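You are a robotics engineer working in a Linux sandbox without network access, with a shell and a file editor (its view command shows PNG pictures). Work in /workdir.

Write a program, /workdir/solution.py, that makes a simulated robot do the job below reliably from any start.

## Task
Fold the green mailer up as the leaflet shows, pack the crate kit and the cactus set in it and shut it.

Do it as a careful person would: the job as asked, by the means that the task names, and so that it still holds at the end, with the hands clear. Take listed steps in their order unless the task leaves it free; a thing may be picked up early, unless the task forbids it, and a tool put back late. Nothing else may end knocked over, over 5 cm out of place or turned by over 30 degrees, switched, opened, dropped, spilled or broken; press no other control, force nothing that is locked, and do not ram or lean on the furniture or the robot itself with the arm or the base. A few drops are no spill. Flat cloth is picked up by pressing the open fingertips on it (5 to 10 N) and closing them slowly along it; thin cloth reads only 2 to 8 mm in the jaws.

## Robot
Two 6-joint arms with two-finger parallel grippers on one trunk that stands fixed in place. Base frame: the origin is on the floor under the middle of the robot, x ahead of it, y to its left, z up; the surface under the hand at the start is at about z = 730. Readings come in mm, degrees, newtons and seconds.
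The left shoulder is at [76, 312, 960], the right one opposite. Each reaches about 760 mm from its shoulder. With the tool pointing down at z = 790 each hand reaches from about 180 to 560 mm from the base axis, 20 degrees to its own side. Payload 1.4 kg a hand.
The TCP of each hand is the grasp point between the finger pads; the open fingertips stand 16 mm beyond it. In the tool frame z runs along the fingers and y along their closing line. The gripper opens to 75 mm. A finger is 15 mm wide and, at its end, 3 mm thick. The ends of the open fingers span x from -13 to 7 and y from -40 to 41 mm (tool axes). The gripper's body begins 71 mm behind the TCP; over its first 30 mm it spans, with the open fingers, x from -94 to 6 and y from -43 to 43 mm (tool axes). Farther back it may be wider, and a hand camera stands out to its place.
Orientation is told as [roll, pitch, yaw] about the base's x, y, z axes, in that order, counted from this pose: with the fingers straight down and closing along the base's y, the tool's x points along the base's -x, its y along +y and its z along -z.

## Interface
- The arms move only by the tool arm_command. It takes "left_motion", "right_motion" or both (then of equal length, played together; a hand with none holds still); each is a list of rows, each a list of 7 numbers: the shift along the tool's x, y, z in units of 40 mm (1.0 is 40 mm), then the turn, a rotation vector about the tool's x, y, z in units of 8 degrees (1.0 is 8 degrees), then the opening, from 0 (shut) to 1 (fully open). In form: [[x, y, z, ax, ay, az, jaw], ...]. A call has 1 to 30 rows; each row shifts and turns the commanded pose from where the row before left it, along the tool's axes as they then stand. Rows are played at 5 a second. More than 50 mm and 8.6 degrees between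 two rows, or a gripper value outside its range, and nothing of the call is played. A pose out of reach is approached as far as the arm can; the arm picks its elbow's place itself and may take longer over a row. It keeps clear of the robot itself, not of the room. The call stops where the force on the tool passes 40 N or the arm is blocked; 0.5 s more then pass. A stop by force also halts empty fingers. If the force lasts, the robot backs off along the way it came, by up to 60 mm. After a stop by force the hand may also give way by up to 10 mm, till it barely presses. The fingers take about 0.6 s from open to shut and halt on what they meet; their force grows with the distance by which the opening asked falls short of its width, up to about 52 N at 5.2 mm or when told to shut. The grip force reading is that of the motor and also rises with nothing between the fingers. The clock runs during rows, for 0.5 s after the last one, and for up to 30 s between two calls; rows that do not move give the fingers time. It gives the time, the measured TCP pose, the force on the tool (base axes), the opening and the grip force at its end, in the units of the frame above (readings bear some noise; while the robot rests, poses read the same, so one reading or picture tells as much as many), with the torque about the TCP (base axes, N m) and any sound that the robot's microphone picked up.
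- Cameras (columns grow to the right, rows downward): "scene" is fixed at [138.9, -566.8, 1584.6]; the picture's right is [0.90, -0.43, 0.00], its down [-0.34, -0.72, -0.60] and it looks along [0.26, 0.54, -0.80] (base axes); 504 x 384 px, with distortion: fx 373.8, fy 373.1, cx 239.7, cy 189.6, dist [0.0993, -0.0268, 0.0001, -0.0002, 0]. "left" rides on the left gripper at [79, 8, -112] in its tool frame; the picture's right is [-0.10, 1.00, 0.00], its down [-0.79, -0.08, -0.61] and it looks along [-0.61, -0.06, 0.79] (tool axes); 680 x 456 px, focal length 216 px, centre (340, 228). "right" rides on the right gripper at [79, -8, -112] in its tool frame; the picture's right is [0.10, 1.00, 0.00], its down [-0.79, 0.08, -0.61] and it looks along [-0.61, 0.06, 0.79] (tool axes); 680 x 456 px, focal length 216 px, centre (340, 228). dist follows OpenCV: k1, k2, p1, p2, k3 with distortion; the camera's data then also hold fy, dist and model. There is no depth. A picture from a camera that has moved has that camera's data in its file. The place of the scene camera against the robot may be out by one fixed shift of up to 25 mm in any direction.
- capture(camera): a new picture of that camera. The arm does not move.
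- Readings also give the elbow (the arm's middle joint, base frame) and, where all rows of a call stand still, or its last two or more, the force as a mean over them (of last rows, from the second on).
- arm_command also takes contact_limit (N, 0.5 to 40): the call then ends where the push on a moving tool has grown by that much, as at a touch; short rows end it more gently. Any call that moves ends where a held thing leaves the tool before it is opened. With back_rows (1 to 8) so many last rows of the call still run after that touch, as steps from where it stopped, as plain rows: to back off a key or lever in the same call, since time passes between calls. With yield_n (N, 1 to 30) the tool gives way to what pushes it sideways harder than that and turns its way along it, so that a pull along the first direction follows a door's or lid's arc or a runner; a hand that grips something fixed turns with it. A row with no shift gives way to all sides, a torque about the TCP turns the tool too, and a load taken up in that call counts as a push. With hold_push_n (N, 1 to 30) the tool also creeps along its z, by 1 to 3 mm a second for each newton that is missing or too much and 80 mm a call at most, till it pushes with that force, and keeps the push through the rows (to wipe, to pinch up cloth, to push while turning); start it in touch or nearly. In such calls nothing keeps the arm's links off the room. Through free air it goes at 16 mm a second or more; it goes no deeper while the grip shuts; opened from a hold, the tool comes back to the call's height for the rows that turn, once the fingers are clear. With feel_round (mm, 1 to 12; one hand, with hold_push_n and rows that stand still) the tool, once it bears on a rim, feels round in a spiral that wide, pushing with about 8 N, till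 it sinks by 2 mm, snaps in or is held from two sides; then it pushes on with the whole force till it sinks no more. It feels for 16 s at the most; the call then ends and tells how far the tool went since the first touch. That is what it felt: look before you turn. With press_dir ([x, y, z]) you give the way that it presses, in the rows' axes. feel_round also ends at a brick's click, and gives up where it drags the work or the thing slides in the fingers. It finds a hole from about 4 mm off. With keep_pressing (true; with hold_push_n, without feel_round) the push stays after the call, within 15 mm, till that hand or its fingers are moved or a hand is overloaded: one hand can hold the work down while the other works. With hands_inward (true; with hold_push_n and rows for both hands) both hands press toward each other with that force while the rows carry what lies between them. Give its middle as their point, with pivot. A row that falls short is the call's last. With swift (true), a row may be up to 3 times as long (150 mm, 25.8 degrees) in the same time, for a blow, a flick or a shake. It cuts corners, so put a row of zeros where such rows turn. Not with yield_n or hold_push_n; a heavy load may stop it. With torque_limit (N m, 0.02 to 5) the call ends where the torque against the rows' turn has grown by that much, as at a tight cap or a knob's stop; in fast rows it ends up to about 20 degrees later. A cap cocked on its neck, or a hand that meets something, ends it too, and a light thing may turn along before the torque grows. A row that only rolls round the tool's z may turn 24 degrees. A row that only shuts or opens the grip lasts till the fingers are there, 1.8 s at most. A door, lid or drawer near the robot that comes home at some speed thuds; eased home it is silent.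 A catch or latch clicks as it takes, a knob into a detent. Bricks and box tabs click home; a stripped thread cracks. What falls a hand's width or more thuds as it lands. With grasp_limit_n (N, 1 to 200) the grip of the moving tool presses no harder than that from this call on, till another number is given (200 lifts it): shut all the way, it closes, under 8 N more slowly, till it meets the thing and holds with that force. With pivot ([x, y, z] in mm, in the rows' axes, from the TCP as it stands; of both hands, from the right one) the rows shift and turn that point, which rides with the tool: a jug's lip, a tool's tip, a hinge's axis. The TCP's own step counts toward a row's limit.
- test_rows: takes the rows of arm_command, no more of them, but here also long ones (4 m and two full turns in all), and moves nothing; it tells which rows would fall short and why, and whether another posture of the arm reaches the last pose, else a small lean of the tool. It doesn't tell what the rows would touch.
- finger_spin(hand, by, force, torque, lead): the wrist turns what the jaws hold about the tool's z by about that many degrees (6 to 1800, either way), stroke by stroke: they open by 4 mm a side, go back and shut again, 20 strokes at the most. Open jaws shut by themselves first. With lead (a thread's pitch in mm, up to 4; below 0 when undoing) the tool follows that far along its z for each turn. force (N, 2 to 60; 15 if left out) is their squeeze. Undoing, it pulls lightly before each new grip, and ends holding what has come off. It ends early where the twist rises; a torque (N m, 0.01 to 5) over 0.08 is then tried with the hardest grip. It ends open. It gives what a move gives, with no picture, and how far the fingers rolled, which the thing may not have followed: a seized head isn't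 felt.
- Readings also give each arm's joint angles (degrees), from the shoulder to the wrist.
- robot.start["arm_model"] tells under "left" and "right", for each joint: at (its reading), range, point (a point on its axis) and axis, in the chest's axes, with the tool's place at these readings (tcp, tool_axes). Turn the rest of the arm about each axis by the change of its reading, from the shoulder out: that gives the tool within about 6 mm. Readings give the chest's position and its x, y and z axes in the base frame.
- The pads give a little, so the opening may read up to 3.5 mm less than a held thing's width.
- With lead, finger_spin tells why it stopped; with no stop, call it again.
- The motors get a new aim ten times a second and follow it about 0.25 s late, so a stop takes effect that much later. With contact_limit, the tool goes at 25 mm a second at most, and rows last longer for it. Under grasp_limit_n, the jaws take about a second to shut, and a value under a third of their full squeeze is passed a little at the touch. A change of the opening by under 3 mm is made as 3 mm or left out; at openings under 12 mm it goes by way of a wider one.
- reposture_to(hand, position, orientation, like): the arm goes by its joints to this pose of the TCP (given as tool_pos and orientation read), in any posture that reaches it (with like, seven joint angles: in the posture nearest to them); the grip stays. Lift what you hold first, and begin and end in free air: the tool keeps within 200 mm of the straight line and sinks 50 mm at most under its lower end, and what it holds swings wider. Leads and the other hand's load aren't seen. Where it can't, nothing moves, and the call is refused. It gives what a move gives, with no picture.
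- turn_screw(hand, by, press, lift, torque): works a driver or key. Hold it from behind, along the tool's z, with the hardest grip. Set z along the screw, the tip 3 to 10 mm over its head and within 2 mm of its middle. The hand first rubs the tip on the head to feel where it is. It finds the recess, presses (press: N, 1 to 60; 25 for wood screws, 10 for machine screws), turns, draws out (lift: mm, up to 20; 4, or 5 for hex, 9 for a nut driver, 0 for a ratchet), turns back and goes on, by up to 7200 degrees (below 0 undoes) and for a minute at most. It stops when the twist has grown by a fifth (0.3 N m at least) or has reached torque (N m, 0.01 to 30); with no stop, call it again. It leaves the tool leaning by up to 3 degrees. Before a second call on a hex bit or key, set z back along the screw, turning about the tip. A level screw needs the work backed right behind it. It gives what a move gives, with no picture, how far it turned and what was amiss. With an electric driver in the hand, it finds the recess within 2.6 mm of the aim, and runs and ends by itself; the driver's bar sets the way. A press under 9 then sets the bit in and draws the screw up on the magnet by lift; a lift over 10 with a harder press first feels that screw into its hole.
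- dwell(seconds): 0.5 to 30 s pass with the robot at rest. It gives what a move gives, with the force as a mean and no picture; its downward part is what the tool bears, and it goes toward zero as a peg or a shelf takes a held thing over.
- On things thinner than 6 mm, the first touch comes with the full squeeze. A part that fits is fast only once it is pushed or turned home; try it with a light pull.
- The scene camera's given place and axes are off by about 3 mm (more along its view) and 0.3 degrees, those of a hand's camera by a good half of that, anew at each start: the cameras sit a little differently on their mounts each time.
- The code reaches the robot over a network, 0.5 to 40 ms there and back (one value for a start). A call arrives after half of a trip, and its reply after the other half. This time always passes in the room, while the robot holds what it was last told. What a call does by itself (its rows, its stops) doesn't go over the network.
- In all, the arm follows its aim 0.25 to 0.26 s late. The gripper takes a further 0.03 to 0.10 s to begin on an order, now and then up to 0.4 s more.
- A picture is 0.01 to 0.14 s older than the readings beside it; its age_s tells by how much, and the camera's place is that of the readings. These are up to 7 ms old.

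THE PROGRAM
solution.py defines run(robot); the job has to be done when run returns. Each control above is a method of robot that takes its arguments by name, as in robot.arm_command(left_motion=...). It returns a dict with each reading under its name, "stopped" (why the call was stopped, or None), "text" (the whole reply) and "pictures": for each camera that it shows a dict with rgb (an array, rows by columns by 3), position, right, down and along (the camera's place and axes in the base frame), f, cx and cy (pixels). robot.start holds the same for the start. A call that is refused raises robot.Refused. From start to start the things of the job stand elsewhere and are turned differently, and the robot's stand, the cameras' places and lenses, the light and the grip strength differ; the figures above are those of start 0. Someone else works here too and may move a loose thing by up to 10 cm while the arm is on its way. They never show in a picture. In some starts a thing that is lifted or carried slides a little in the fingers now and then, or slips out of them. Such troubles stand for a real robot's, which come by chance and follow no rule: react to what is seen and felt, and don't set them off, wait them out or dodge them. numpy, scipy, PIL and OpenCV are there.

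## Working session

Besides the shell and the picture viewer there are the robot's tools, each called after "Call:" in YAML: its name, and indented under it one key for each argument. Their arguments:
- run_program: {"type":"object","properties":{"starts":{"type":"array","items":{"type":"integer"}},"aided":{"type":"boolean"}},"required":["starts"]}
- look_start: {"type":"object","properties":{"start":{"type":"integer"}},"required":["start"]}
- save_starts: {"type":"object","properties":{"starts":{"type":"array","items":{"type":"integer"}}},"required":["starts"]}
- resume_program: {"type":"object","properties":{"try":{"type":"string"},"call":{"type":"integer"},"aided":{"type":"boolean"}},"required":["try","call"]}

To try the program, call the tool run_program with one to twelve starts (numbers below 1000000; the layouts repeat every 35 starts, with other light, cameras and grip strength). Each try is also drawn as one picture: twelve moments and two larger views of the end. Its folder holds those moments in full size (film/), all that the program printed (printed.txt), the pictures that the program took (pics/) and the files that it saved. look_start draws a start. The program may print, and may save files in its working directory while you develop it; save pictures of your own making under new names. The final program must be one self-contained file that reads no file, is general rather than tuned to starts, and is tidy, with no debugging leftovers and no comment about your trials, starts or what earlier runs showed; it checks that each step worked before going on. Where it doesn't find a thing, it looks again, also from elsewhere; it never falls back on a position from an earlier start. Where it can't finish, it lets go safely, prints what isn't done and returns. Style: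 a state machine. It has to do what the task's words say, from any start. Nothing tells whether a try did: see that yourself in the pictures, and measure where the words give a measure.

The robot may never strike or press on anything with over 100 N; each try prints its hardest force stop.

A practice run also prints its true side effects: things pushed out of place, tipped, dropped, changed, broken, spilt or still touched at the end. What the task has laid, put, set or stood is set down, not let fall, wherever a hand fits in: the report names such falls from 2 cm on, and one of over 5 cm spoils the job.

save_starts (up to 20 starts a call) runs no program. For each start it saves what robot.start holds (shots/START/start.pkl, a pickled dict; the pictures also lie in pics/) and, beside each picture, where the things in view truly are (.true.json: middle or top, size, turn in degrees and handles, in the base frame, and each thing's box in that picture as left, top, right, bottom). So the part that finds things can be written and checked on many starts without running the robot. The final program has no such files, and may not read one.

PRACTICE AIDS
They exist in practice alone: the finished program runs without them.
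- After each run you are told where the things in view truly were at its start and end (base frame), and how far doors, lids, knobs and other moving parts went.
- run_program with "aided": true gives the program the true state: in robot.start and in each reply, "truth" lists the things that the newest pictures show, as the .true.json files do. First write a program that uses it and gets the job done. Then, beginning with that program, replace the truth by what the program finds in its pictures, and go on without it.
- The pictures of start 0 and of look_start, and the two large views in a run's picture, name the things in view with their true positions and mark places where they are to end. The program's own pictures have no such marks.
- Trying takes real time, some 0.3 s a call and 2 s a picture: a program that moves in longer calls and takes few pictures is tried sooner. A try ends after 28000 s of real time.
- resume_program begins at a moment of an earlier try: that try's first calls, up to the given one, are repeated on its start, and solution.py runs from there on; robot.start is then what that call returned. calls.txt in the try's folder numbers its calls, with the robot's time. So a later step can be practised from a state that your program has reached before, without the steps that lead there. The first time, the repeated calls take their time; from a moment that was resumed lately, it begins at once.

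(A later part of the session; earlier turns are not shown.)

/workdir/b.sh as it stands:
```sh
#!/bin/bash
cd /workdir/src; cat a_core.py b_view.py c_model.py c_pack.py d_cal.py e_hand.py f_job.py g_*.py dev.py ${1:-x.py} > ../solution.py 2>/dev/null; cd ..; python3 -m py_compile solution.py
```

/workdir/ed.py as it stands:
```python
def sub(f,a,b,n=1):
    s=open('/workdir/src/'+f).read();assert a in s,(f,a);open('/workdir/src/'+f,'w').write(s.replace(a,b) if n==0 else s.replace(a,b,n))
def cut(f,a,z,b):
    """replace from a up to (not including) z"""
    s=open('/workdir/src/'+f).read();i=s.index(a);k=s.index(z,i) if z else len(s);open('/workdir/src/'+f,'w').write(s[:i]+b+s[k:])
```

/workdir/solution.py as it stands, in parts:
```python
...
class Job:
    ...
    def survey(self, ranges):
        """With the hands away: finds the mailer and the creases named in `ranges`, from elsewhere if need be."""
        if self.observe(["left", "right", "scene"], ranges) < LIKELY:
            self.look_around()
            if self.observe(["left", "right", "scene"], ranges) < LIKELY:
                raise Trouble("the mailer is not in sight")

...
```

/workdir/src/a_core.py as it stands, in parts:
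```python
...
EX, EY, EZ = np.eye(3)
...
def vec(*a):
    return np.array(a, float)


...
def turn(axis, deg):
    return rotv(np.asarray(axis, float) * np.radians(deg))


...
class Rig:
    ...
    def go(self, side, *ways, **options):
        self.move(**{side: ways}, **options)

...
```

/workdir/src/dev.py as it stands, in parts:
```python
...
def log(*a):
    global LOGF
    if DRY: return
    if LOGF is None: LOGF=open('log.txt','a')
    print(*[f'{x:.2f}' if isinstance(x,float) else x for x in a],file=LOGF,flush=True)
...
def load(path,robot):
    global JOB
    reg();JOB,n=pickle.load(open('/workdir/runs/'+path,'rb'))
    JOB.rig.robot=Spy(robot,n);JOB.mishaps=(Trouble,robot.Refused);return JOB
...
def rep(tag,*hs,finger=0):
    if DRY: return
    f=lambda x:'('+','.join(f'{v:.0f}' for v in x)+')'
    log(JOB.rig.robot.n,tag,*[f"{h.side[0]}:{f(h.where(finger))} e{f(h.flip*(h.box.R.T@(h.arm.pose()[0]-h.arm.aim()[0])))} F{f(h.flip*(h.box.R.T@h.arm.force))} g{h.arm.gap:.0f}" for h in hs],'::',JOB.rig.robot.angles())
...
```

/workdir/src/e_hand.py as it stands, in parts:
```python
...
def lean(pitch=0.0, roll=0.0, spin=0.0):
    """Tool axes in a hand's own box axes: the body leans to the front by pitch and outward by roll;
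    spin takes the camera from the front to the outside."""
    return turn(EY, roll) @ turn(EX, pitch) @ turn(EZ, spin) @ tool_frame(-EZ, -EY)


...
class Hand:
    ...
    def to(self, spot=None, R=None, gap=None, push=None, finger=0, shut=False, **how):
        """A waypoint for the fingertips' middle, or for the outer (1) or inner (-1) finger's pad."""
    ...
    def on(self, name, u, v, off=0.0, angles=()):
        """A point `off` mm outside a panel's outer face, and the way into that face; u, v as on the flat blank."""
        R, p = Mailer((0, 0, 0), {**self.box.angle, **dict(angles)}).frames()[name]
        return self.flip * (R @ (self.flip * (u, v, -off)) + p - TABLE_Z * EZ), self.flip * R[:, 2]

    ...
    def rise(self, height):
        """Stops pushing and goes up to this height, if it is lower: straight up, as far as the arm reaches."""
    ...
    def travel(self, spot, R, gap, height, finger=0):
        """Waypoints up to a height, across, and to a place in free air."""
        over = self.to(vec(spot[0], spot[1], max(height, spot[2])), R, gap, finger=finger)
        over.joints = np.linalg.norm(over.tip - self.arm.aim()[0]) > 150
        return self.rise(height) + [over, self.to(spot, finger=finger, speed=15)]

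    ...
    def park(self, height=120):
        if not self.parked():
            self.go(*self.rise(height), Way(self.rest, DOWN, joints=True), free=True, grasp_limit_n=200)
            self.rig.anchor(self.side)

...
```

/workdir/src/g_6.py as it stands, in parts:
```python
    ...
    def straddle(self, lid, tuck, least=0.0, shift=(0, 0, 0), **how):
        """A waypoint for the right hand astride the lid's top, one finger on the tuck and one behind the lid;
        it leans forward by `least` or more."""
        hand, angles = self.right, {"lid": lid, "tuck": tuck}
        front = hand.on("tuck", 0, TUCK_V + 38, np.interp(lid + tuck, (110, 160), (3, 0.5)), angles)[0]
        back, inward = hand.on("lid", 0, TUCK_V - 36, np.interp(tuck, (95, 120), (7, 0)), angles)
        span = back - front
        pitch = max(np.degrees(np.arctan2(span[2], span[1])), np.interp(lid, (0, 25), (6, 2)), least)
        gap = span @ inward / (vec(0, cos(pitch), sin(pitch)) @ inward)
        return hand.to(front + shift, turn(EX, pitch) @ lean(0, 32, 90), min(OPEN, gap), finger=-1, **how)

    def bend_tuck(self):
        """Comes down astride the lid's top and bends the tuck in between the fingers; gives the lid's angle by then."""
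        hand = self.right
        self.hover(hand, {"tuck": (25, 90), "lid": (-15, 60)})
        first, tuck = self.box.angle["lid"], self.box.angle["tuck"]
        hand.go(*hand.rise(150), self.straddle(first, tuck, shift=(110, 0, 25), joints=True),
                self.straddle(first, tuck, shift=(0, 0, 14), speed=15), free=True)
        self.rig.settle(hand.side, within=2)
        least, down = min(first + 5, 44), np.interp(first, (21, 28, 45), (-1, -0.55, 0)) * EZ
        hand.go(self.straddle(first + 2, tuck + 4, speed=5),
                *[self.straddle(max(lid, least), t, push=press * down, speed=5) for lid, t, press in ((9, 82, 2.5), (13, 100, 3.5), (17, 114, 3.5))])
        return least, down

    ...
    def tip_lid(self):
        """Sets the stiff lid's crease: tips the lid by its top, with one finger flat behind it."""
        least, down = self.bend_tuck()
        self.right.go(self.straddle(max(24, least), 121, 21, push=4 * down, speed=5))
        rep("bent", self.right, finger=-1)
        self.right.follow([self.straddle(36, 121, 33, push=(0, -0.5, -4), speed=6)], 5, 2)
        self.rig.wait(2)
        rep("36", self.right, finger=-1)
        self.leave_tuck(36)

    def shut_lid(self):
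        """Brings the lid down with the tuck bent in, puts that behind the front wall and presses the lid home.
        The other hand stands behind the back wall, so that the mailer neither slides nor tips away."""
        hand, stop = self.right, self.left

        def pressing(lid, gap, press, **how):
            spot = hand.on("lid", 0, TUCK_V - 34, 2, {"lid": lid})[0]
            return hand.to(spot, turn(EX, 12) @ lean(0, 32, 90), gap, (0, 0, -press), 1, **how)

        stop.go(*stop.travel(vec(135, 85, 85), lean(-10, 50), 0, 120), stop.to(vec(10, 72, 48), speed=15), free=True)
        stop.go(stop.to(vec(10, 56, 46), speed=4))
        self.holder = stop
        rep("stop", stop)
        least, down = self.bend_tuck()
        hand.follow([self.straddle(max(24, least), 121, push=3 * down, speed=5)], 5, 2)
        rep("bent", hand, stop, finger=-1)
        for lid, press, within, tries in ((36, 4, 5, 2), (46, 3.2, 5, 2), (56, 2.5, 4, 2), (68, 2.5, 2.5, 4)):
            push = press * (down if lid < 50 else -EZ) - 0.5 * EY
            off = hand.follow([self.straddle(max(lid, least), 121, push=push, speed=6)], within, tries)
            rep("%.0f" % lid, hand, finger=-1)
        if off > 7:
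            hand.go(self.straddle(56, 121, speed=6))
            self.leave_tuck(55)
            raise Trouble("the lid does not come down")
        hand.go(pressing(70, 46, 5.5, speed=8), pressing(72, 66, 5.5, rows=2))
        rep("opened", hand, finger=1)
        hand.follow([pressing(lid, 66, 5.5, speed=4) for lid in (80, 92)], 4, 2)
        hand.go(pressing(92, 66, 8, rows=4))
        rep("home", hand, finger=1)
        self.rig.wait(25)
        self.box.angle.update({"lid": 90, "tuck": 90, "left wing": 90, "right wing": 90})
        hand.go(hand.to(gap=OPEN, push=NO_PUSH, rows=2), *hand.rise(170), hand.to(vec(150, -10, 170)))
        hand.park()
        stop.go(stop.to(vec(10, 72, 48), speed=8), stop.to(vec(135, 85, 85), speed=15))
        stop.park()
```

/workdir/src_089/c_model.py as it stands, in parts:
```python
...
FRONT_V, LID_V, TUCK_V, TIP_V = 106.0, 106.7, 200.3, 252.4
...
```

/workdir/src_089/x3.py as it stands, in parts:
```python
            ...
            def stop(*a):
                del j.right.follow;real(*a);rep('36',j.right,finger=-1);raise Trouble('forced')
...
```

View /workdir/tmp/a.png

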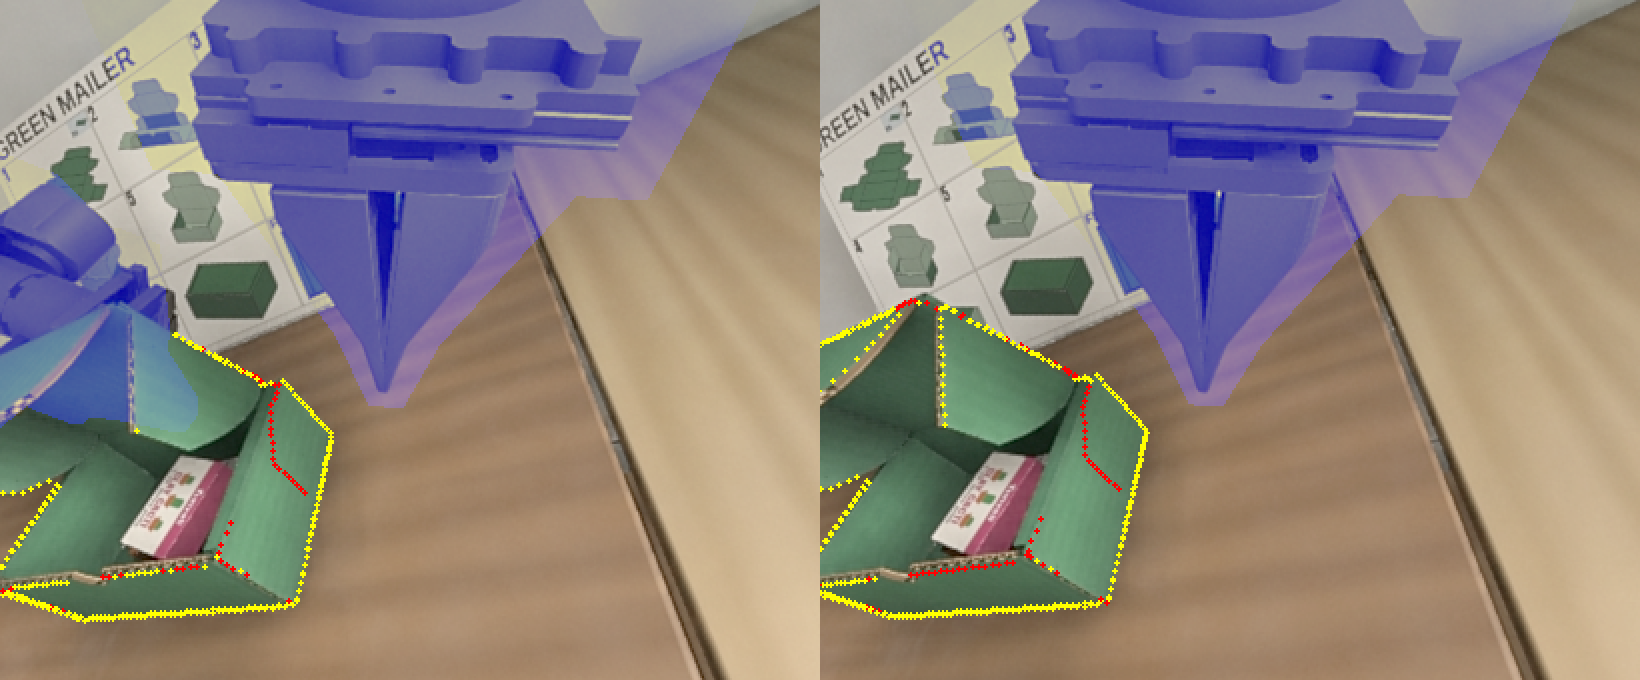

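```bash
cd /workdir && cat > tmp/e93.py <<'E'
from ed import *
sub('g_6.py','''        self.hover(hand, {"tuck": (25, 90), "lid": (-15, 60)})
        first, tuck''','''        first, tuck''')
sub('g_6.py','''        least, down = self.bend_tuck()
        self.right.go(''','''        self.hover(self.right, {"tuck": (25, 90), "lid": (-15, 60)})
        least, down = self.bend_tuck()
        self.right.go(''')
sub('g_6.py','''        rep("stop", stop)
''','''        rep("stop", stop)
        self.hover(hand, {})
''')
sub('g_6.py','stop.travel(vec(135, 85, 85), lean(-10, 50), 0, 120)','stop.travel(vec(125, 72, 80), lean(-10, 50), 0, 80)')
sub('g_6.py','stop.to(vec(135, 85, 85), speed=15))\n        stop.park()','stop.to(vec(125, 72, 80), speed=15))\n        stop.park(0)')
E
PYTHONPATH=. python3 tmp/e93.py; cat > src/x7.py <<'E'
@guard
def run(robot):
    j=load('090_start221/ck_s19.pkl',robot);j.rig.still=True
    n=int(os.getcwd().split('runs/')[-1][:3]) if 'runs/' in os.getcwd() else 0
    bias={93:0,94:-5,95:5}.get(n,0);log('bias',bias)
    w=j.rig.wait;j.rig.wait=lambda s:w(min(s,3))
    hv=j.hover
    def hover(*a): hv(*a);j.box.place[0]+=bias
    j.hover=hover
    j.shut_lid();j.survey({"lid": (0, 94), "tuck": (20, 98)})
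E
./b.sh x7.py; python3 tmp/feas.py "[(405,0),(385,15),(428,-18),(432,18),(432,-20)]" | tail -5
```

```text
(405, 0) 
(385, 15) 
(428, -18) 
(432, 18) shut:Xl[-125,72,80]
(432, -20) rbear:joint3 shut:Xl[-10,72,48]
```

Call:
resume_program:
  try: "090_start221"
  call: 722
  aided: true

```text
start 221: the program ran to its end; ended at 1512 s after 35 calls; force stops 0; side effects: none; picture: runs/093_start221/film.png
truly, at the start (base frame, mm): green mailer middle [293.0, 33.0, 731.0], turned -122.0 degrees; crate kit middle [509.0, 171.0, 738.0], turned 69.0 degrees; green mailer inside top [297.0, 31.0, 733.0], turned -122.0 degrees; cactus set middle [426.0, -194.0, 738.0], turned 145.0 degrees; stair tread middle [318.0, -570.0, 772.0], turned -180.0 degrees; stair tread middle [221.0, -570.0, 772.0], turned -180.0 degrees; newel post middle [420.0, -542.0, 769.0], turned 180.0 degrees; pole sleeve middle [470.0, -542.0, 763.0], turned 180.0 degrees; stair tread middle [318.0, -662.0, 772.0], turned -180.0 degrees; stair tread middle [221.0, -662.0, 772.0], turned -180.0 degrees; glazed roof panel middle [68.0, -560.0, 738.0], turned 180.0 degrees; green mailer left front ear middle [281.0, 158.0, 731.0], turned to -0.0 degrees (shut 90.0, open 0.0); green mailer left inner wall middle [385.0, 183.0, 731.0], turned to -0.0 degrees (shut 90.0, open 0.0); tiled stair base middle [470.0, -675.0, 839.0], turned 180.0 degrees; green mailer left wall top middle [369.0, 156.0, 731.0], turned to -0.0 degrees (shut 90.0, open 0.0); green mailer left outer wall middle [352.0, 129.0, 731.0], turned to -0.0 degrees (shut 90.0, open 0.0)
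truly, at the end (base frame, mm): green mailer middle [403.0, -7.0, 731.0], turned -91.0 degrees; stair tread middle [318.0, -570.0, 772.0], turned -180.0 degrees; stair tread middle [221.0, -570.0, 772.0], turned -180.0 degrees; newel post middle [420.0, -542.0, 769.0], turned 180.0 degrees; stair tread middle [318.0, -662.0, 772.0], turned -180.0 degrees; stair tread middle [221.0, -662.0, 772.0], turned -180.0 degrees; green mailer right wall top middle [401.0, -87.0, 790.0], turned to 82.5 degrees (shut 90.0, open 0.0); green mailer right outer wall middle [401.0, -91.0, 761.0], turned to 89.6 degrees (shut 90.0, open 0.0); green mailer left wall top middle [405.0, 73.0, 790.0], turned to 82.5 degrees (shut 90.0, open 0.0); green mailer right inner wall middle [401.0, -84.0, 762.0], turned to 96.7 degrees (shut 90.0, open 0.0); green mailer left outer wall middle [405.0, 76.0, 761.0], turned to 89.6 degrees (shut 90.0, open 0.0); green mailer left inner wall middle [405.0, 69.0, 762.0], turned to 96.8 degrees (shut 90.0, open 0.0); tiled stair base middle [470.0, -675.0, 839.0], turned 180.0 degrees; green mailer front wall middle [354.0, -6.0, 760.0], turned to 89.1 degrees (shut 90.0, open 0.0); green mailer lid middle [403.0, -7.0, 787.0], turned to 91.5 degrees (shut 90.0, open 0.0); stair tread middle [618.0, -564.0, 772.0], turned 0.0 degrees
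truly, parts that move: green mailer left front ear turns from 90 (shut) to 0 (open) degrees: -0 at the start, -0 to -0 on the way, -0 at the end; green mailer left inner wall turns from 90 (shut) to 0 (open) degrees: -0 at the start, -0 to 96.8 on the way, 96.8 at the end; green mailer left wall top turns from 90 (shut) to 0 (open) degrees: -0 at the start, -0 to 82.5 on the way, 82.5 at the end; green mailer left outer wall turns from 90 (shut) to 0 (open) degrees: -0 at the start, -0 to 89.6 on the way, 89.6 at the end; green mailer right wall top turns from 90 (shut) to 0 (open) degrees: 82.6 at the start, 82.5 to 82.6 on the way, 82.5 at the end; green mailer right lid wing turns from 90 (shut) to 0 (open) degrees: 92 at the start, 92 to 92 on the way, 92 at the end; green mailer left lid wing turns from 90 (shut) to 0 (open) degrees: 93.6 at the start, 93.6 to 93.6 on the way, 93.6 at the end; green mailer right outer wall turns from 90 (shut) to 0 (open) degrees: 89.6 at the start, 89.6 to 89.6 on the way, 89.6 at the end
```

Call:
resume_program:
  try: "090_start221"
  call: 722
  aided: true

```text
start 221: the program ran to its end; ended at 1496 s after 25 calls; force stops 0; side effects: mailer back is still touched; picture: runs/094_start221/film.png
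truly, at the start (base frame, mm): green mailer middle [293.0, 33.0, 731.0], turned -122.0 degrees; crate kit middle [509.0, 171.0, 738.0], turned 69.0 degrees; green mailer inside top [297.0, 31.0, 733.0], turned -122.0 degrees; cactus set middle [426.0, -194.0, 738.0], turned 145.0 degrees; stair tread middle [318.0, -570.0, 772.0], turned -180.0 degrees; stair tread middle [221.0, -570.0, 772.0], turned -180.0 degrees; newel post middle [420.0, -542.0, 769.0], turned 180.0 degrees; pole sleeve middle [470.0, -542.0, 763.0], turned 180.0 degrees; stair tread middle [318.0, -662.0, 772.0], turned -180.0 degrees; stair tread middle [221.0, -662.0, 772.0], turned -180.0 degrees; glazed roof panel middle [68.0, -560.0, 738.0], turned 180.0 degrees; green mailer left front ear middle [281.0, 158.0, 731.0], turned to -0.0 degrees (shut 90.0, open 0.0); green mailer left inner wall middle [385.0, 183.0, 731.0], turned to -0.0 degrees (shut 90.0, open 0.0); tiled stair base middle [470.0, -675.0, 839.0], turned 180.0 degrees; green mailer left wall top middle [369.0, 156.0, 731.0], turned to -0.0 degrees (shut 90.0, open 0.0); green mailer left outer wall middle [352.0, 129.0, 731.0], turned to -0.0 degrees (shut 90.0, open 0.0)
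truly, at the end (base frame, mm): green mailer middle [415.0, 1.0, 731.0], turned -87.0 degrees; crate kit middle [425.0, -1.0, 741.0], turned 97.0 degrees; green mailer inside top [419.0, 2.0, 733.0], turned -87.0 degrees; cactus set middle [425.0, -4.0, 758.0], turned 166.0 degrees; green mailer back wall middle [463.0, 4.0, 761.0], turned to 90.9 degrees (shut 90.0, open 0.0); green mailer lid middle [433.0, 2.0, 826.0], turned to 38.0 degrees (shut 90.0, open 0.0); green mailer left lid wing middle [413.0, 72.0, 813.0], turned to 93.5 degrees (shut 90.0, open 0.0); green mailer left inner wall middle [411.0, 78.0, 762.0], turned to 96.8 degrees (shut 90.0, open 0.0); green mailer left wall top middle [411.0, 81.0, 790.0], turned to 82.4 degrees (shut 90.0, open 0.0); green mailer left outer wall middle [410.0, 85.0, 761.0], turned to 89.6 degrees (shut 90.0, open 0.0); green mailer right lid wing middle [421.0, -70.0, 813.0], turned to 91.9 degrees (shut 90.0, open 0.0); green mailer front wall middle [367.0, -1.0, 760.0], turned to 90.6 degrees (shut 90.0, open 0.0); green mailer right inner wall middle [419.0, -75.0, 762.0], turned to 96.8 degrees (shut 90.0, open 0.0); green mailer right wall top middle [420.0, -79.0, 790.0], turned to 82.5 degrees (shut 90.0, open 0.0); green mailer tuck flap middle [381.0, -1.0, 852.0], turned to 75.6 degrees (shut 90.0, open 0.0); green mailer right outer wall middle [420.0, -82.0, 761.0], turned to 89.6 degrees (shut 90.0, open 0.0)
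truly, parts that move: green mailer left front ear turns from 90 (shut) to 0 (open) degrees: -0 at the start, -0 to -0 on the way, -0 at the end; green mailer left inner wall turns from 90 (shut) to 0 (open) degrees: -0 at the start, -0 to 96.8 on the way, 96.8 at the end; green mailer left wall top turns from 90 (shut) to 0 (open) degrees: -0 at the start, -0 to 82.5 on the way, 82.4 at the end; green mailer left outer wall turns from 90 (shut) to 0 (open) degrees: -0 at the start, -0 to 89.6 on the way, 89.6 at the end; green mailer right wall top turns from 90 (shut) to 0 (open) degrees: 82.6 at the start, 82.5 to 82.6 on the way, 82.5 at the end; green mailer right lid wing turns from 90 (shut) to 0 (open) degrees: 92 at the start, 91.9 to 92 on the way, 91.9 at the end; green mailer left lid wing turns from 90 (shut) to 0 (open) degrees: 93.6 at the start, 93.5 to 93.6 on the way, 93.5 at the end; green mailer right outer wall turns from 90 (shut) to 0 (open) degrees: 89.6 at the start, 89.6 to 89.6 on the way, 89.6 at the end
```

Call:
resume_program:
  try: "090_start221"
  call: 722
  aided: true

```text
start 221: the program ran to its end; ended at 1514 s after 37 calls; force stops 0; side effects: none; picture: runs/095_start221/film.png
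truly, at the start (base frame, mm): green mailer middle [293.0, 33.0, 731.0], turned -122.0 degrees; crate kit middle [509.0, 171.0, 738.0], turned 69.0 degrees; green mailer inside top [297.0, 31.0, 733.0], turned -122.0 degrees; cactus set middle [426.0, -194.0, 738.0], turned 145.0 degrees; stair tread middle [318.0, -570.0, 772.0], turned -180.0 degrees; stair tread middle [221.0, -570.0, 772.0], turned -180.0 degrees; newel post middle [420.0, -542.0, 769.0], turned 180.0 degrees; pole sleeve middle [470.0, -542.0, 763.0], turned 180.0 degrees; stair tread middle [318.0, -662.0, 772.0], turned -180.0 degrees; stair tread middle [221.0, -662.0, 772.0], turned -180.0 degrees; glazed roof panel middle [68.0, -560.0, 738.0], turned 180.0 degrees; green mailer left front ear middle [281.0, 158.0, 731.0], turned to -0.0 degrees (shut 90.0, open 0.0); green mailer left inner wall middle [385.0, 183.0, 731.0], turned to -0.0 degrees (shut 90.0, open 0.0); tiled stair base middle [470.0, -675.0, 839.0], turned 180.0 degrees; green mailer left wall top middle [369.0, 156.0, 731.0], turned to -0.0 degrees (shut 90.0, open 0.0); green mailer left outer wall middle [352.0, 129.0, 731.0], turned to -0.0 degrees (shut 90.0, open 0.0)
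truly, at the end (base frame, mm): green mailer middle [403.0, -4.0, 731.0], turned -91.0 degrees; stair tread middle [318.0, -570.0, 772.0], turned -180.0 degrees; stair tread middle [221.0, -570.0, 772.0], turned -180.0 degrees; newel post middle [420.0, -542.0, 769.0], turned 180.0 degrees; stair tread middle [318.0, -662.0, 772.0], turned -180.0 degrees; stair tread middle [221.0, -662.0, 772.0], turned -180.0 degrees; green mailer right wall top middle [401.0, -84.0, 790.0], turned to 82.5 degrees (shut 90.0, open 0.0); green mailer left wall top middle [405.0, 76.0, 790.0], turned to 82.4 degrees (shut 90.0, open 0.0); green mailer right outer wall middle [401.0, -88.0, 761.0], turned to 89.6 degrees (shut 90.0, open 0.0); green mailer right inner wall middle [401.0, -81.0, 762.0], turned to 96.8 degrees (shut 90.0, open 0.0); green mailer left outer wall middle [405.0, 79.0, 761.0], turned to 89.6 degrees (shut 90.0, open 0.0); green mailer left inner wall middle [405.0, 72.0, 762.0], turned to 96.8 degrees (shut 90.0, open 0.0); tiled stair base middle [470.0, -675.0, 839.0], turned 180.0 degrees; green mailer front wall middle [354.0, -3.0, 760.0], turned to 89.1 degrees (shut 90.0, open 0.0); green mailer tuck flap middle [357.0, -3.0, 760.0], turned to 88.5 degrees (shut 90.0, open 0.0); green mailer lid middle [403.0, -4.0, 788.0], turned to 91.1 degrees (shut 90.0, open 0.0)
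truly, parts that move: green mailer left front ear turns from 90 (shut) to 0 (open) degrees: -0 at the start, -0 to -0 on the way, -0 at the end; green mailer left inner wall turns from 90 (shut) to 0 (open) degrees: -0 at the start, -0 to 96.8 on the way, 96.8 at the end; green mailer left wall top turns from 90 (shut) to 0 (open) degrees: -0 at the start, -0 to 82.5 on the way, 82.4 at the end; green mailer left outer wall turns from 90 (shut) to 0 (open) degrees: -0 at the start, -0 to 89.6 on the way, 89.6 at the end; green mailer right wall top turns from 90 (shut) to 0 (open) degrees: 82.6 at the start, 82.5 to 82.6 on the way, 82.5 at the end; green mailer right lid wing turns from 90 (shut) to 0 (open) degrees: 92 at the start, 92 to 92 on the way, 92 at the end; green mailer left lid wing turns from 90 (shut) to 0 (open) degrees: 93.6 at the start, 93.5 to 93.6 on the way, 93.5 at the end; green mailer right outer wall turns from 90 (shut) to 0 (open) degrees: 89.6 at the start, 89.6 to 89.6 on the way, 89.6 at the end
```

```bash
cd /workdir; cut -c1-170 runs/09[345]_start221/log.txt
```

```text
bias 0
724 stop l:(10,55,43) e(0,-1,-3) F(-1,4,-1) g0 :: F=90 B=91 lid=16 tuck=76 Lo=90 Lt=82 Li=97 Lw=94 Ro=90 Rt=83 Ri=97 Rw=92 |409,-3,-91
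727 seen r 0.85 [401.5  -1.2 -91.1] lid~21 tuck~71 ::  |409,-2,-91
732 bent r:(2,-17,113) e(2,-5,-2) F(0,-3,3) g37 l:(9,57,43) e(-0,-1,-3) F(-0,3,-1) g0 :: lid=28 tuck=117 |407,-2,-91
733 36 r:(1,-21,103) e(1,-2,-1) F(-2,-0,2) g40 :: lid=32 tuck=122 |408,-2,-91
734 46 r:(2,-28,89) e(2,-1,-1) F(0,1,5) g40 :: lid=42 |408,-2,-91
736 56 r:(-1,-27,79) e(-1,4,3) F(0,0,2) g40 :: lid=46 tuck=128 |408,0,-91
740 68 r:(-2,-31,61) e(-2,1,3) F(0,-1,5) g40 :: lid=60 |408,0,-91
741 opened r:(8,-10,71) e(8,-6,-11) F(-2,3,2) g66 :: lid=79 tuck=99 |400,-8,-92
746 home r:(7,-13,59) e(7,-3,-4) F(3,-0,9) g66 :: lid=92 tuck=88 |400,-8,-92
757 seen lrs 0.79 [398.1  -8.2 -91.1] lid~87 tuck~80 ::  |403,-7,-91
bias -5
724 stop l:(11,55,43) e(1,-1,-3) F(-0,4,-1) g0 :: F=90 B=91 lid=16 tuck=76 Lo=90 Lt=82 Li=97 Lw=94 Ro=90 Rt=83 Ri=97 Rw=92 |410,-2,-91
727 seen r 0.83 [401.2  -1.3 -91.1] lid~21 tuck~71 ::  |409,-2,-91
732 bent r:(-1,-18,125) e(-1,-6,9) F(4,-6,12) g38 l:(9,83,38) e(-0,19,-8) F(-1,8,-5) g0 :: lid=62 |414,-2,-91 tilt 24
734 36 r:(8,-31,82) e(7,-12,-23) F(0,-0,0) g38 :: lid=69 tuck=78 |418,-4,-92
736 46 r:(4,-31,86) e(4,-5,-5) F(1,-1,1) g38 :: lid=64 tuck=85 |419,-2,-92
738 56 r:(-3,-30,79) e(-3,0,3) F(0,-2,1) g39 :: tuck=95 |419,3,-92
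742 68 r:(-6,-32,64) e(-6,0,5) F(1,-4,4) g39 :: F=91 lid=67 |422,6,-91
EXC Trouble('the lid does not come down') ['run:j.shut_lid();j.survey({"lid": (0, 94), "tuck": (20', 'shut_lid:raise Trouble("the lid does not come down")']
bias 5
724 stop l:(11,55,42) e(1,-1,-4) F(-1,4,-1) g0 :: F=90 B=91 lid=16 tuck=76 Lo=90 Lt=82 Li=97 Lw=94 Ro=90 Rt=83 Ri=97 Rw=92 |409,-2,-91
727 seen r 0.84 [400.7  -0.8 -90.9] lid~21 tuck~71 ::  |409,-2,-91
734 bent r:(4,-19,112) e(4,-7,-4) F(1,-2,3) g38 l:(9,53,43) e(0,-2,-3) F(-0,3,-1) g0 :: lid=26 tuck=122 |408,-2,-91
735 36 r:(2,-19,103) e(2,-1,-2) F(-0,1,3) g38 :: lid=29 tuck=129 |409,-2,-91
736 46 r:(1,-24,92) e(1,2,1) F(-0,1,4) g38 :: lid=37 tuck=131 |409,-2,-91
738 56 r:(-0,-27,79) e(-0,3,3) F(-1,0,3) g38 :: lid=45 tuck=133 |409,-2,-91
742 68 r:(-2,-31,62) e(-2,1,2) F(1,-0,4) g38 :: lid=59 |410,-1,-91
743 opened r:(3,-6,77) e(4,-2,-5) F(-1,3,2) g66 :: lid=69 tuck=104 |402,-3,-91
748 home r:(4,-12,59) e(4,-3,-3) F(2,0,8) g66 :: lid=92 tuck=88 |400,-5,-91
759 seen lrs 0.81 [398.4  -5.  -91. ] lid~87 tuck~80 ::  |403,-4,-91
```

```bash
cd /workdir && cat > tmp/e94.py <<'E'
from ed import *
sub('g_6.py','np.interp(tuck, (95, 120), (7, 0)), angles)','np.interp(tuck, (85, 105, 120), (20, 10, 0)), angles)')
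cut('g_6.py','        stop.go(*stop.travel(vec(125','        least, down = self.bend_tuck()\n        hand.follow','''        backed = self.box.angle["lid"] > 30
        if backed:
            stop.go(*stop.travel(vec(125, 72, 80), lean(-10, 50), 0, 80), stop.to(vec(10, 72, 48), speed=15), free=True)
            stop.go(stop.to(vec(10, 56, 46), speed=4))
            self.holder = stop
        self.hover(hand, {})
''')
sub('g_6.py','''        stop.go(stop.to(vec(10, 72, 48), speed=8), stop.to(vec(125, 72, 80), speed=15))
        stop.park(0)''','''        if backed:
            stop.go(stop.to(vec(10, 72, 48), speed=8), stop.to(vec(125, 72, 80), speed=15))
            stop.park(0)''')
sub('g_6.py','The other hand stands behind the back wall, so that the mailer neither slides nor tips away.','If the lid hangs low from an earlier go, the other hand stands behind the mailer to keep it from sliding away.')
sub('g_6.py','(68, 2.5, 2.5, 4)','(70, 2.5, 2.5, 4)')
E
PYTHONPATH=. python3 tmp/e94.py; cat > src/x7.py <<'E'
@guard
def run(robot):
    j=load('090_start221/ck_s19.pkl',robot);j.rig.still=True
    n=int(os.getcwd().split('runs/')[-1][:3]) if 'runs/' in os.getcwd() else 0
    bias={96:-6,97:0}.get(n,0);log('bias',bias)
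    w=j.rig.wait;j.rig.wait=lambda s:w(min(s,3))
    R={"lid": (0, 94), "tuck": (20, 98)}
    if n>=97:
        hand=j.right
        def pressing(lid, gap, press, **how):
            spot = hand.on("lid", 0, TUCK_V - 34, 2, {"lid": lid})[0]
            return hand.to(spot, turn(EX, 12) @ lean(0, 32, 90), gap, (0, 0, -press), 1, **how)
        hand.go(*hand.travel(vec(0,45,170),turn(EX, 12) @ lean(0, 32, 90),0,170))
        hand.go(*[hand.to(hand.on("lid",0,TUCK_V-15,3,{"lid":l})[0],push=(0,0,-p),speed=8) for l,p in((21,0),(35,2),(50,3),(65,4),(80,5),(90,6))]);w(15);rep('spoilt',hand)
        hand.go(*hand.rise(170), hand.to(vec(150, -10, 170)));hand.park();j.box.angle.update(lid=55,tuck=60);j.survey(R)
    hv=j.hover
    def hover(*a): hv(*a);j.box.place[0]+=bias
    j.hover=hover
    j.shut_lid();j.survey(R)
E
./b.sh x7.py
```

```text
(no output)
```

Call:
resume_program:
  try: "090_start221"
  call: 722
  aided: true

```text
start 221: the program ran to its end; ended at 1490 s after 25 calls; force stops 0; side effects: none; picture: runs/096_start221/film.png
truly, at the start (base frame, mm): green mailer middle [293.0, 33.0, 731.0], turned -122.0 degrees; crate kit middle [509.0, 171.0, 738.0], turned 69.0 degrees; green mailer inside top [297.0, 31.0, 733.0], turned -122.0 degrees; cactus set middle [426.0, -194.0, 738.0], turned 145.0 degrees; stair tread middle [318.0, -570.0, 772.0], turned -180.0 degrees; stair tread middle [221.0, -570.0, 772.0], turned -180.0 degrees; newel post middle [420.0, -542.0, 769.0], turned 180.0 degrees; pole sleeve middle [470.0, -542.0, 763.0], turned 180.0 degrees; stair tread middle [318.0, -662.0, 772.0], turned -180.0 degrees; stair tread middle [221.0, -662.0, 772.0], turned -180.0 degrees; glazed roof panel middle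 [68.0, -560.0, 738.0], turned 180.0 degrees; green mailer left front ear middle [281.0, 158.0, 731.0], turned to -0.0 degrees (shut 90.0, open 0.0); green mailer left inner wall middle [385.0, 183.0, 731.0], turned to -0.0 degrees (shut 90.0, open 0.0); tiled stair base middle [470.0, -675.0, 839.0], turned 180.0 degrees; green mailer left wall top middle [369.0, 156.0, 731.0], turned to -0.0 degrees (shut 90.0, open 0.0); green mailer left outer wall middle [352.0, 129.0, 731.0], turned to -0.0 degrees (shut 90.0, open 0.0)
truly, at the end (base frame, mm): green mailer middle [404.0, 7.0, 731.0], turned -89.0 degrees; crate kit middle [411.0, 4.0, 741.0], turned 94.0 degrees; green mailer inside top [408.0, 7.0, 733.0], turned -89.0 degrees; cactus set middle [404.0, 0.0, 758.0], turned 164.0 degrees; stair tread middle [318.0, -570.0, 772.0], turned -180.0 degrees; stair tread middle [221.0, -570.0, 772.0], turned -180.0 degrees; newel post middle [420.0, -542.0, 769.0], turned 180.0 degrees; pole sleeve middle [470.0, -542.0, 763.0], turned 180.0 degrees; stair tread middle [318.0, -662.0, 772.0], turned -180.0 degrees; stair tread middle [221.0, -662.0, 772.0], turned -180.0 degrees; green mailer left wall top middle [403.0, 87.0, 790.0], turned to 82.4 degrees (shut 90.0, open 0.0); green mailer left lid wing middle [414.0, 77.0, 824.0], turned to 93.6 degrees (shut 90.0, open 0.0); green mailer left outer wall middle [403.0, 90.0, 761.0], turned to 89.6 degrees (shut 90.0, open 0.0); green mailer right wall top middle [405.0, -74.0, 790.0], turned to 82.4 degrees (shut 90.0, open 0.0); green mailer right lid wing middle [416.0, -65.0, 824.0], turned to 92.0 degrees (shut 90.0, open 0.0); green mailer left inner wall middle [403.0, 83.0, 762.0], turned to 96.8 degrees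 (shut 90.0, open 0.0)
truly, parts that move: green mailer left front ear turns from 90 (shut) to 0 (open) degrees: -0 at the start, -0 to -0 on the way, -0 at the end; green mailer left inner wall turns from 90 (shut) to 0 (open) degrees: -0 at the start, -0 to 96.8 on the way, 96.8 at the end; green mailer left wall top turns from 90 (shut) to 0 (open) degrees: -0 at the start, -0 to 82.5 on the way, 82.4 at the end; green mailer left outer wall turns from 90 (shut) to 0 (open) degrees: -0 at the start, -0 to 89.6 on the way, 89.6 at the end; green mailer right wall top turns from 90 (shut) to 0 (open) degrees: 82.6 at the start, 82.4 to 82.6 on the way, 82.4 at the end; green mailer right lid wing turns from 90 (shut) to 0 (open) degrees: 92 at the start, 92 to 92 on the way, 92 at the end; green mailer left lid wing turns from 90 (shut) to 0 (open) degrees: 93.6 at the start, 93.6 to 93.6 on the way, 93.6 at the end; green mailer right outer wall turns from 90 (shut) to 0 (open) degrees: 89.6 at the start, 89.6 to 89.6 on the way, 89.6 at the end
```

Call:
resume_program:
  try: "090_start221"
  call: 722
  aided: true

```text
start 221: the program ran to its end; ended at 1543 s after 37 calls; force stops 0; side effects: none; picture: runs/097_start221/film.png
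truly, at the start (base frame, mm): green mailer middle [293.0, 33.0, 731.0], turned -122.0 degrees; crate kit middle [509.0, 171.0, 738.0], turned 69.0 degrees; green mailer inside top [297.0, 31.0, 733.0], turned -122.0 degrees; cactus set middle [426.0, -194.0, 738.0], turned 145.0 degrees; stair tread middle [318.0, -570.0, 772.0], turned -180.0 degrees; stair tread middle [221.0, -570.0, 772.0], turned -180.0 degrees; newel post middle [420.0, -542.0, 769.0], turned 180.0 degrees; pole sleeve middle [470.0, -542.0, 763.0], turned 180.0 degrees; stair tread middle [318.0, -662.0, 772.0], turned -180.0 degrees; stair tread middle [221.0, -662.0, 772.0], turned -180.0 degrees; glazed roof panel middle [68.0, -560.0, 738.0], turned 180.0 degrees; green mailer left front ear middle [281.0, 158.0, 731.0], turned to -0.0 degrees (shut 90.0, open 0.0); green mailer left inner wall middle [385.0, 183.0, 731.0], turned to -0.0 degrees (shut 90.0, open 0.0); tiled stair base middle [470.0, -675.0, 839.0], turned 180.0 degrees; green mailer left wall top middle [369.0, 156.0, 731.0], turned to -0.0 degrees (shut 90.0, open 0.0); green mailer left outer wall middle [352.0, 129.0, 731.0], turned to -0.0 degrees (shut 90.0, open 0.0)
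truly, at the end (base frame, mm): stair tread middle [318.0, -570.0, 772.0], turned -180.0 degrees; stair tread middle [221.0, -570.0, 772.0], turned -180.0 degrees; newel post middle [420.0, -542.0, 769.0], turned 180.0 degrees; stair tread middle [318.0, -662.0, 772.0], turned -180.0 degrees; green mailer left wall top middle [363.0, 83.0, 790.0], turned to 82.5 degrees (shut 90.0, open 0.0); green mailer right wall top middle [322.0, -72.0, 790.0], turned to 82.5 degrees (shut 90.0, open 0.0); stair tread middle [221.0, -662.0, 772.0], turned -180.0 degrees; green mailer right outer wall middle [321.0, -75.0, 761.0], turned to 89.6 degrees (shut 90.0, open 0.0); green mailer left outer wall middle [364.0, 86.0, 761.0], turned to 89.6 degrees (shut 90.0, open 0.0); green mailer left inner wall middle [362.0, 80.0, 762.0], turned to 96.8 degrees (shut 90.0, open 0.0); green mailer right inner wall middle [323.0, -68.0, 762.0], turned to 96.7 degrees (shut 90.0, open 0.0); green mailer right lid wing middle [326.0, -64.0, 766.0], turned to 91.9 degrees (shut 90.0, open 0.0); green mailer front wall middle [295.0, 18.0, 760.0], turned to 89.1 degrees (shut 90.0, open 0.0); green mailer tuck flap middle [298.0, 17.0, 759.0], turned to 88.1 degrees (shut 90.0, open 0.0); tiled stair base middle [470.0, -675.0, 839.0], turned 180.0 degrees; green mailer lid middle [343.0, 6.0, 787.0], turned to 91.5 degrees (shut 90.0, open 0.0)
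truly, parts that move: green mailer left front ear turns from 90 (shut) to 0 (open) degrees: -0 at the start, -0 to 89.4 on the way, 89.4 at the end; green mailer left inner wall turns from 90 (shut) to 0 (open) degrees: -0 at the start, -0 to 96.8 on the way, 96.8 at the end; green mailer left wall top turns from 90 (shut) to 0 (open) degrees: -0 at the start, -0 to 82.5 on the way, 82.5 at the end; green mailer left outer wall turns from 90 (shut) to 0 (open) degrees: -0 at the start, -0 to 89.6 on the way, 89.6 at the end; green mailer right wall top turns from 90 (shut) to 0 (open) degrees: 82.6 at the start, 82.5 to 82.6 on the way, 82.5 at the end; green mailer right lid wing turns from 90 (shut) to 0 (open) degrees: 92 at the start, 91.9 to 92 on the way, 91.9 at the end; green mailer left lid wing turns from 90 (shut) to 0 (open) degrees: 93.6 at the start, 93.5 to 93.6 on the way, 93.5 at the end; green mailer right outer wall turns from 90 (shut) to 0 (open) degrees: 89.6 at the start, 89.6 to 89.6 on the way, 89.6 at the end
```

```bash
cd /workdir; cut -c1-170 runs/09[67]_start221/log.txt
```

```text
bias -6
725 seen r 0.82 [400.5  -1.3 -91.3] lid~21 tuck~71 :: F=90 B=91 lid=16 tuck=76 Lo=90 Lt=82 Li=97 Lw=94 Ro=90 Rt=83 Ri=97 Rw=92 |410,-2,-91
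732 bent r:(-1,-2,126) e(-1,17,13) F(1,1,10) g52 l:(364,-134,170) e(0,-1,-0) F(-0,1,0) g30 :: lid=14 tuck=98 |402,0,-91 tilt 9
734 36 r:(-2,-8,118) e(-2,18,18) F(4,2,14) g52 :: lid=26 |403,1,-92 tilt 14
736 46 r:(-5,-17,104) e(-4,15,18) F(1,2,13) g52 :: lid=40 tuck=96 |403,4,-92 tilt 18
738 56 r:(-6,-24,90) e(-5,12,18) F(2,1,10) g52 :: lid=52 |403,5,-93 tilt 19
742 70 r:(-9,-29,69) e(-9,7,18) F(3,-5,14) g52 :: F=91 B=88 lid=59 |408,11,-91 tilt 10
EXC Trouble('the lid does not come down') ['run:j.shut_lid();j.survey(R)', 'shut_lid:raise Trouble("the lid does not come down")']
bias 0
725 spoilt r:(7,-21,80) e(9,6,12) F(2,-4,15) g0 :: F=90 B=90 lid=34 tuck=75 Lo=90 Lt=82 Li=97 Lw=94 Ro=90 Rt=82 Ri=97 Rw=92 |353,3,-102 tilt 3
732 seen lrs 0.82 [ 335.4    2.5 -104.6] lid~23 tuck~72 :: Lfe=89 |344,6,-105
735 seen r 0.81 [ 336.9    7.6 -104.6] lid~23 :: lid=18 |344,6,-105
741 bent r:(5,-16,111) e(5,-3,-3) F(2,-2,4) g37 l:(329,-156,170) e(-0,-2,0) F(1,0,0) g30 :: lid=30 tuck=119 |345,5,-104
742 36 r:(2,-19,104) e(2,-0,0) F(1,2,3) g38 :: lid=34 tuck=122 |347,6,-105
743 46 r:(0,-26,91) e(0,0,-0) F(-1,1,4) g38 :: lid=46 |347,8,-105
744 56 r:(-1,-30,76) e(-1,0,-0) F(2,1,5) g38 :: lid=56 |348,8,-105
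745 70 r:(-2,-31,57) e(-1,1,-0) F(1,0,5) g38 :: lid=70 |349,9,-105
746 opened r:(3,-2,80) e(3,2,-3) F(-1,2,2) g66 :: tuck=104 |344,7,-105
751 home r:(5,-9,60) e(5,-0,-3) F(3,-1,9) g66 :: lid=92 tuck=88 |340,6,-105
759 seen lrs 0.74 [ 339.2   -0.7 -104.2] lid~87 tuck~92 ::  |343,6,-105
```

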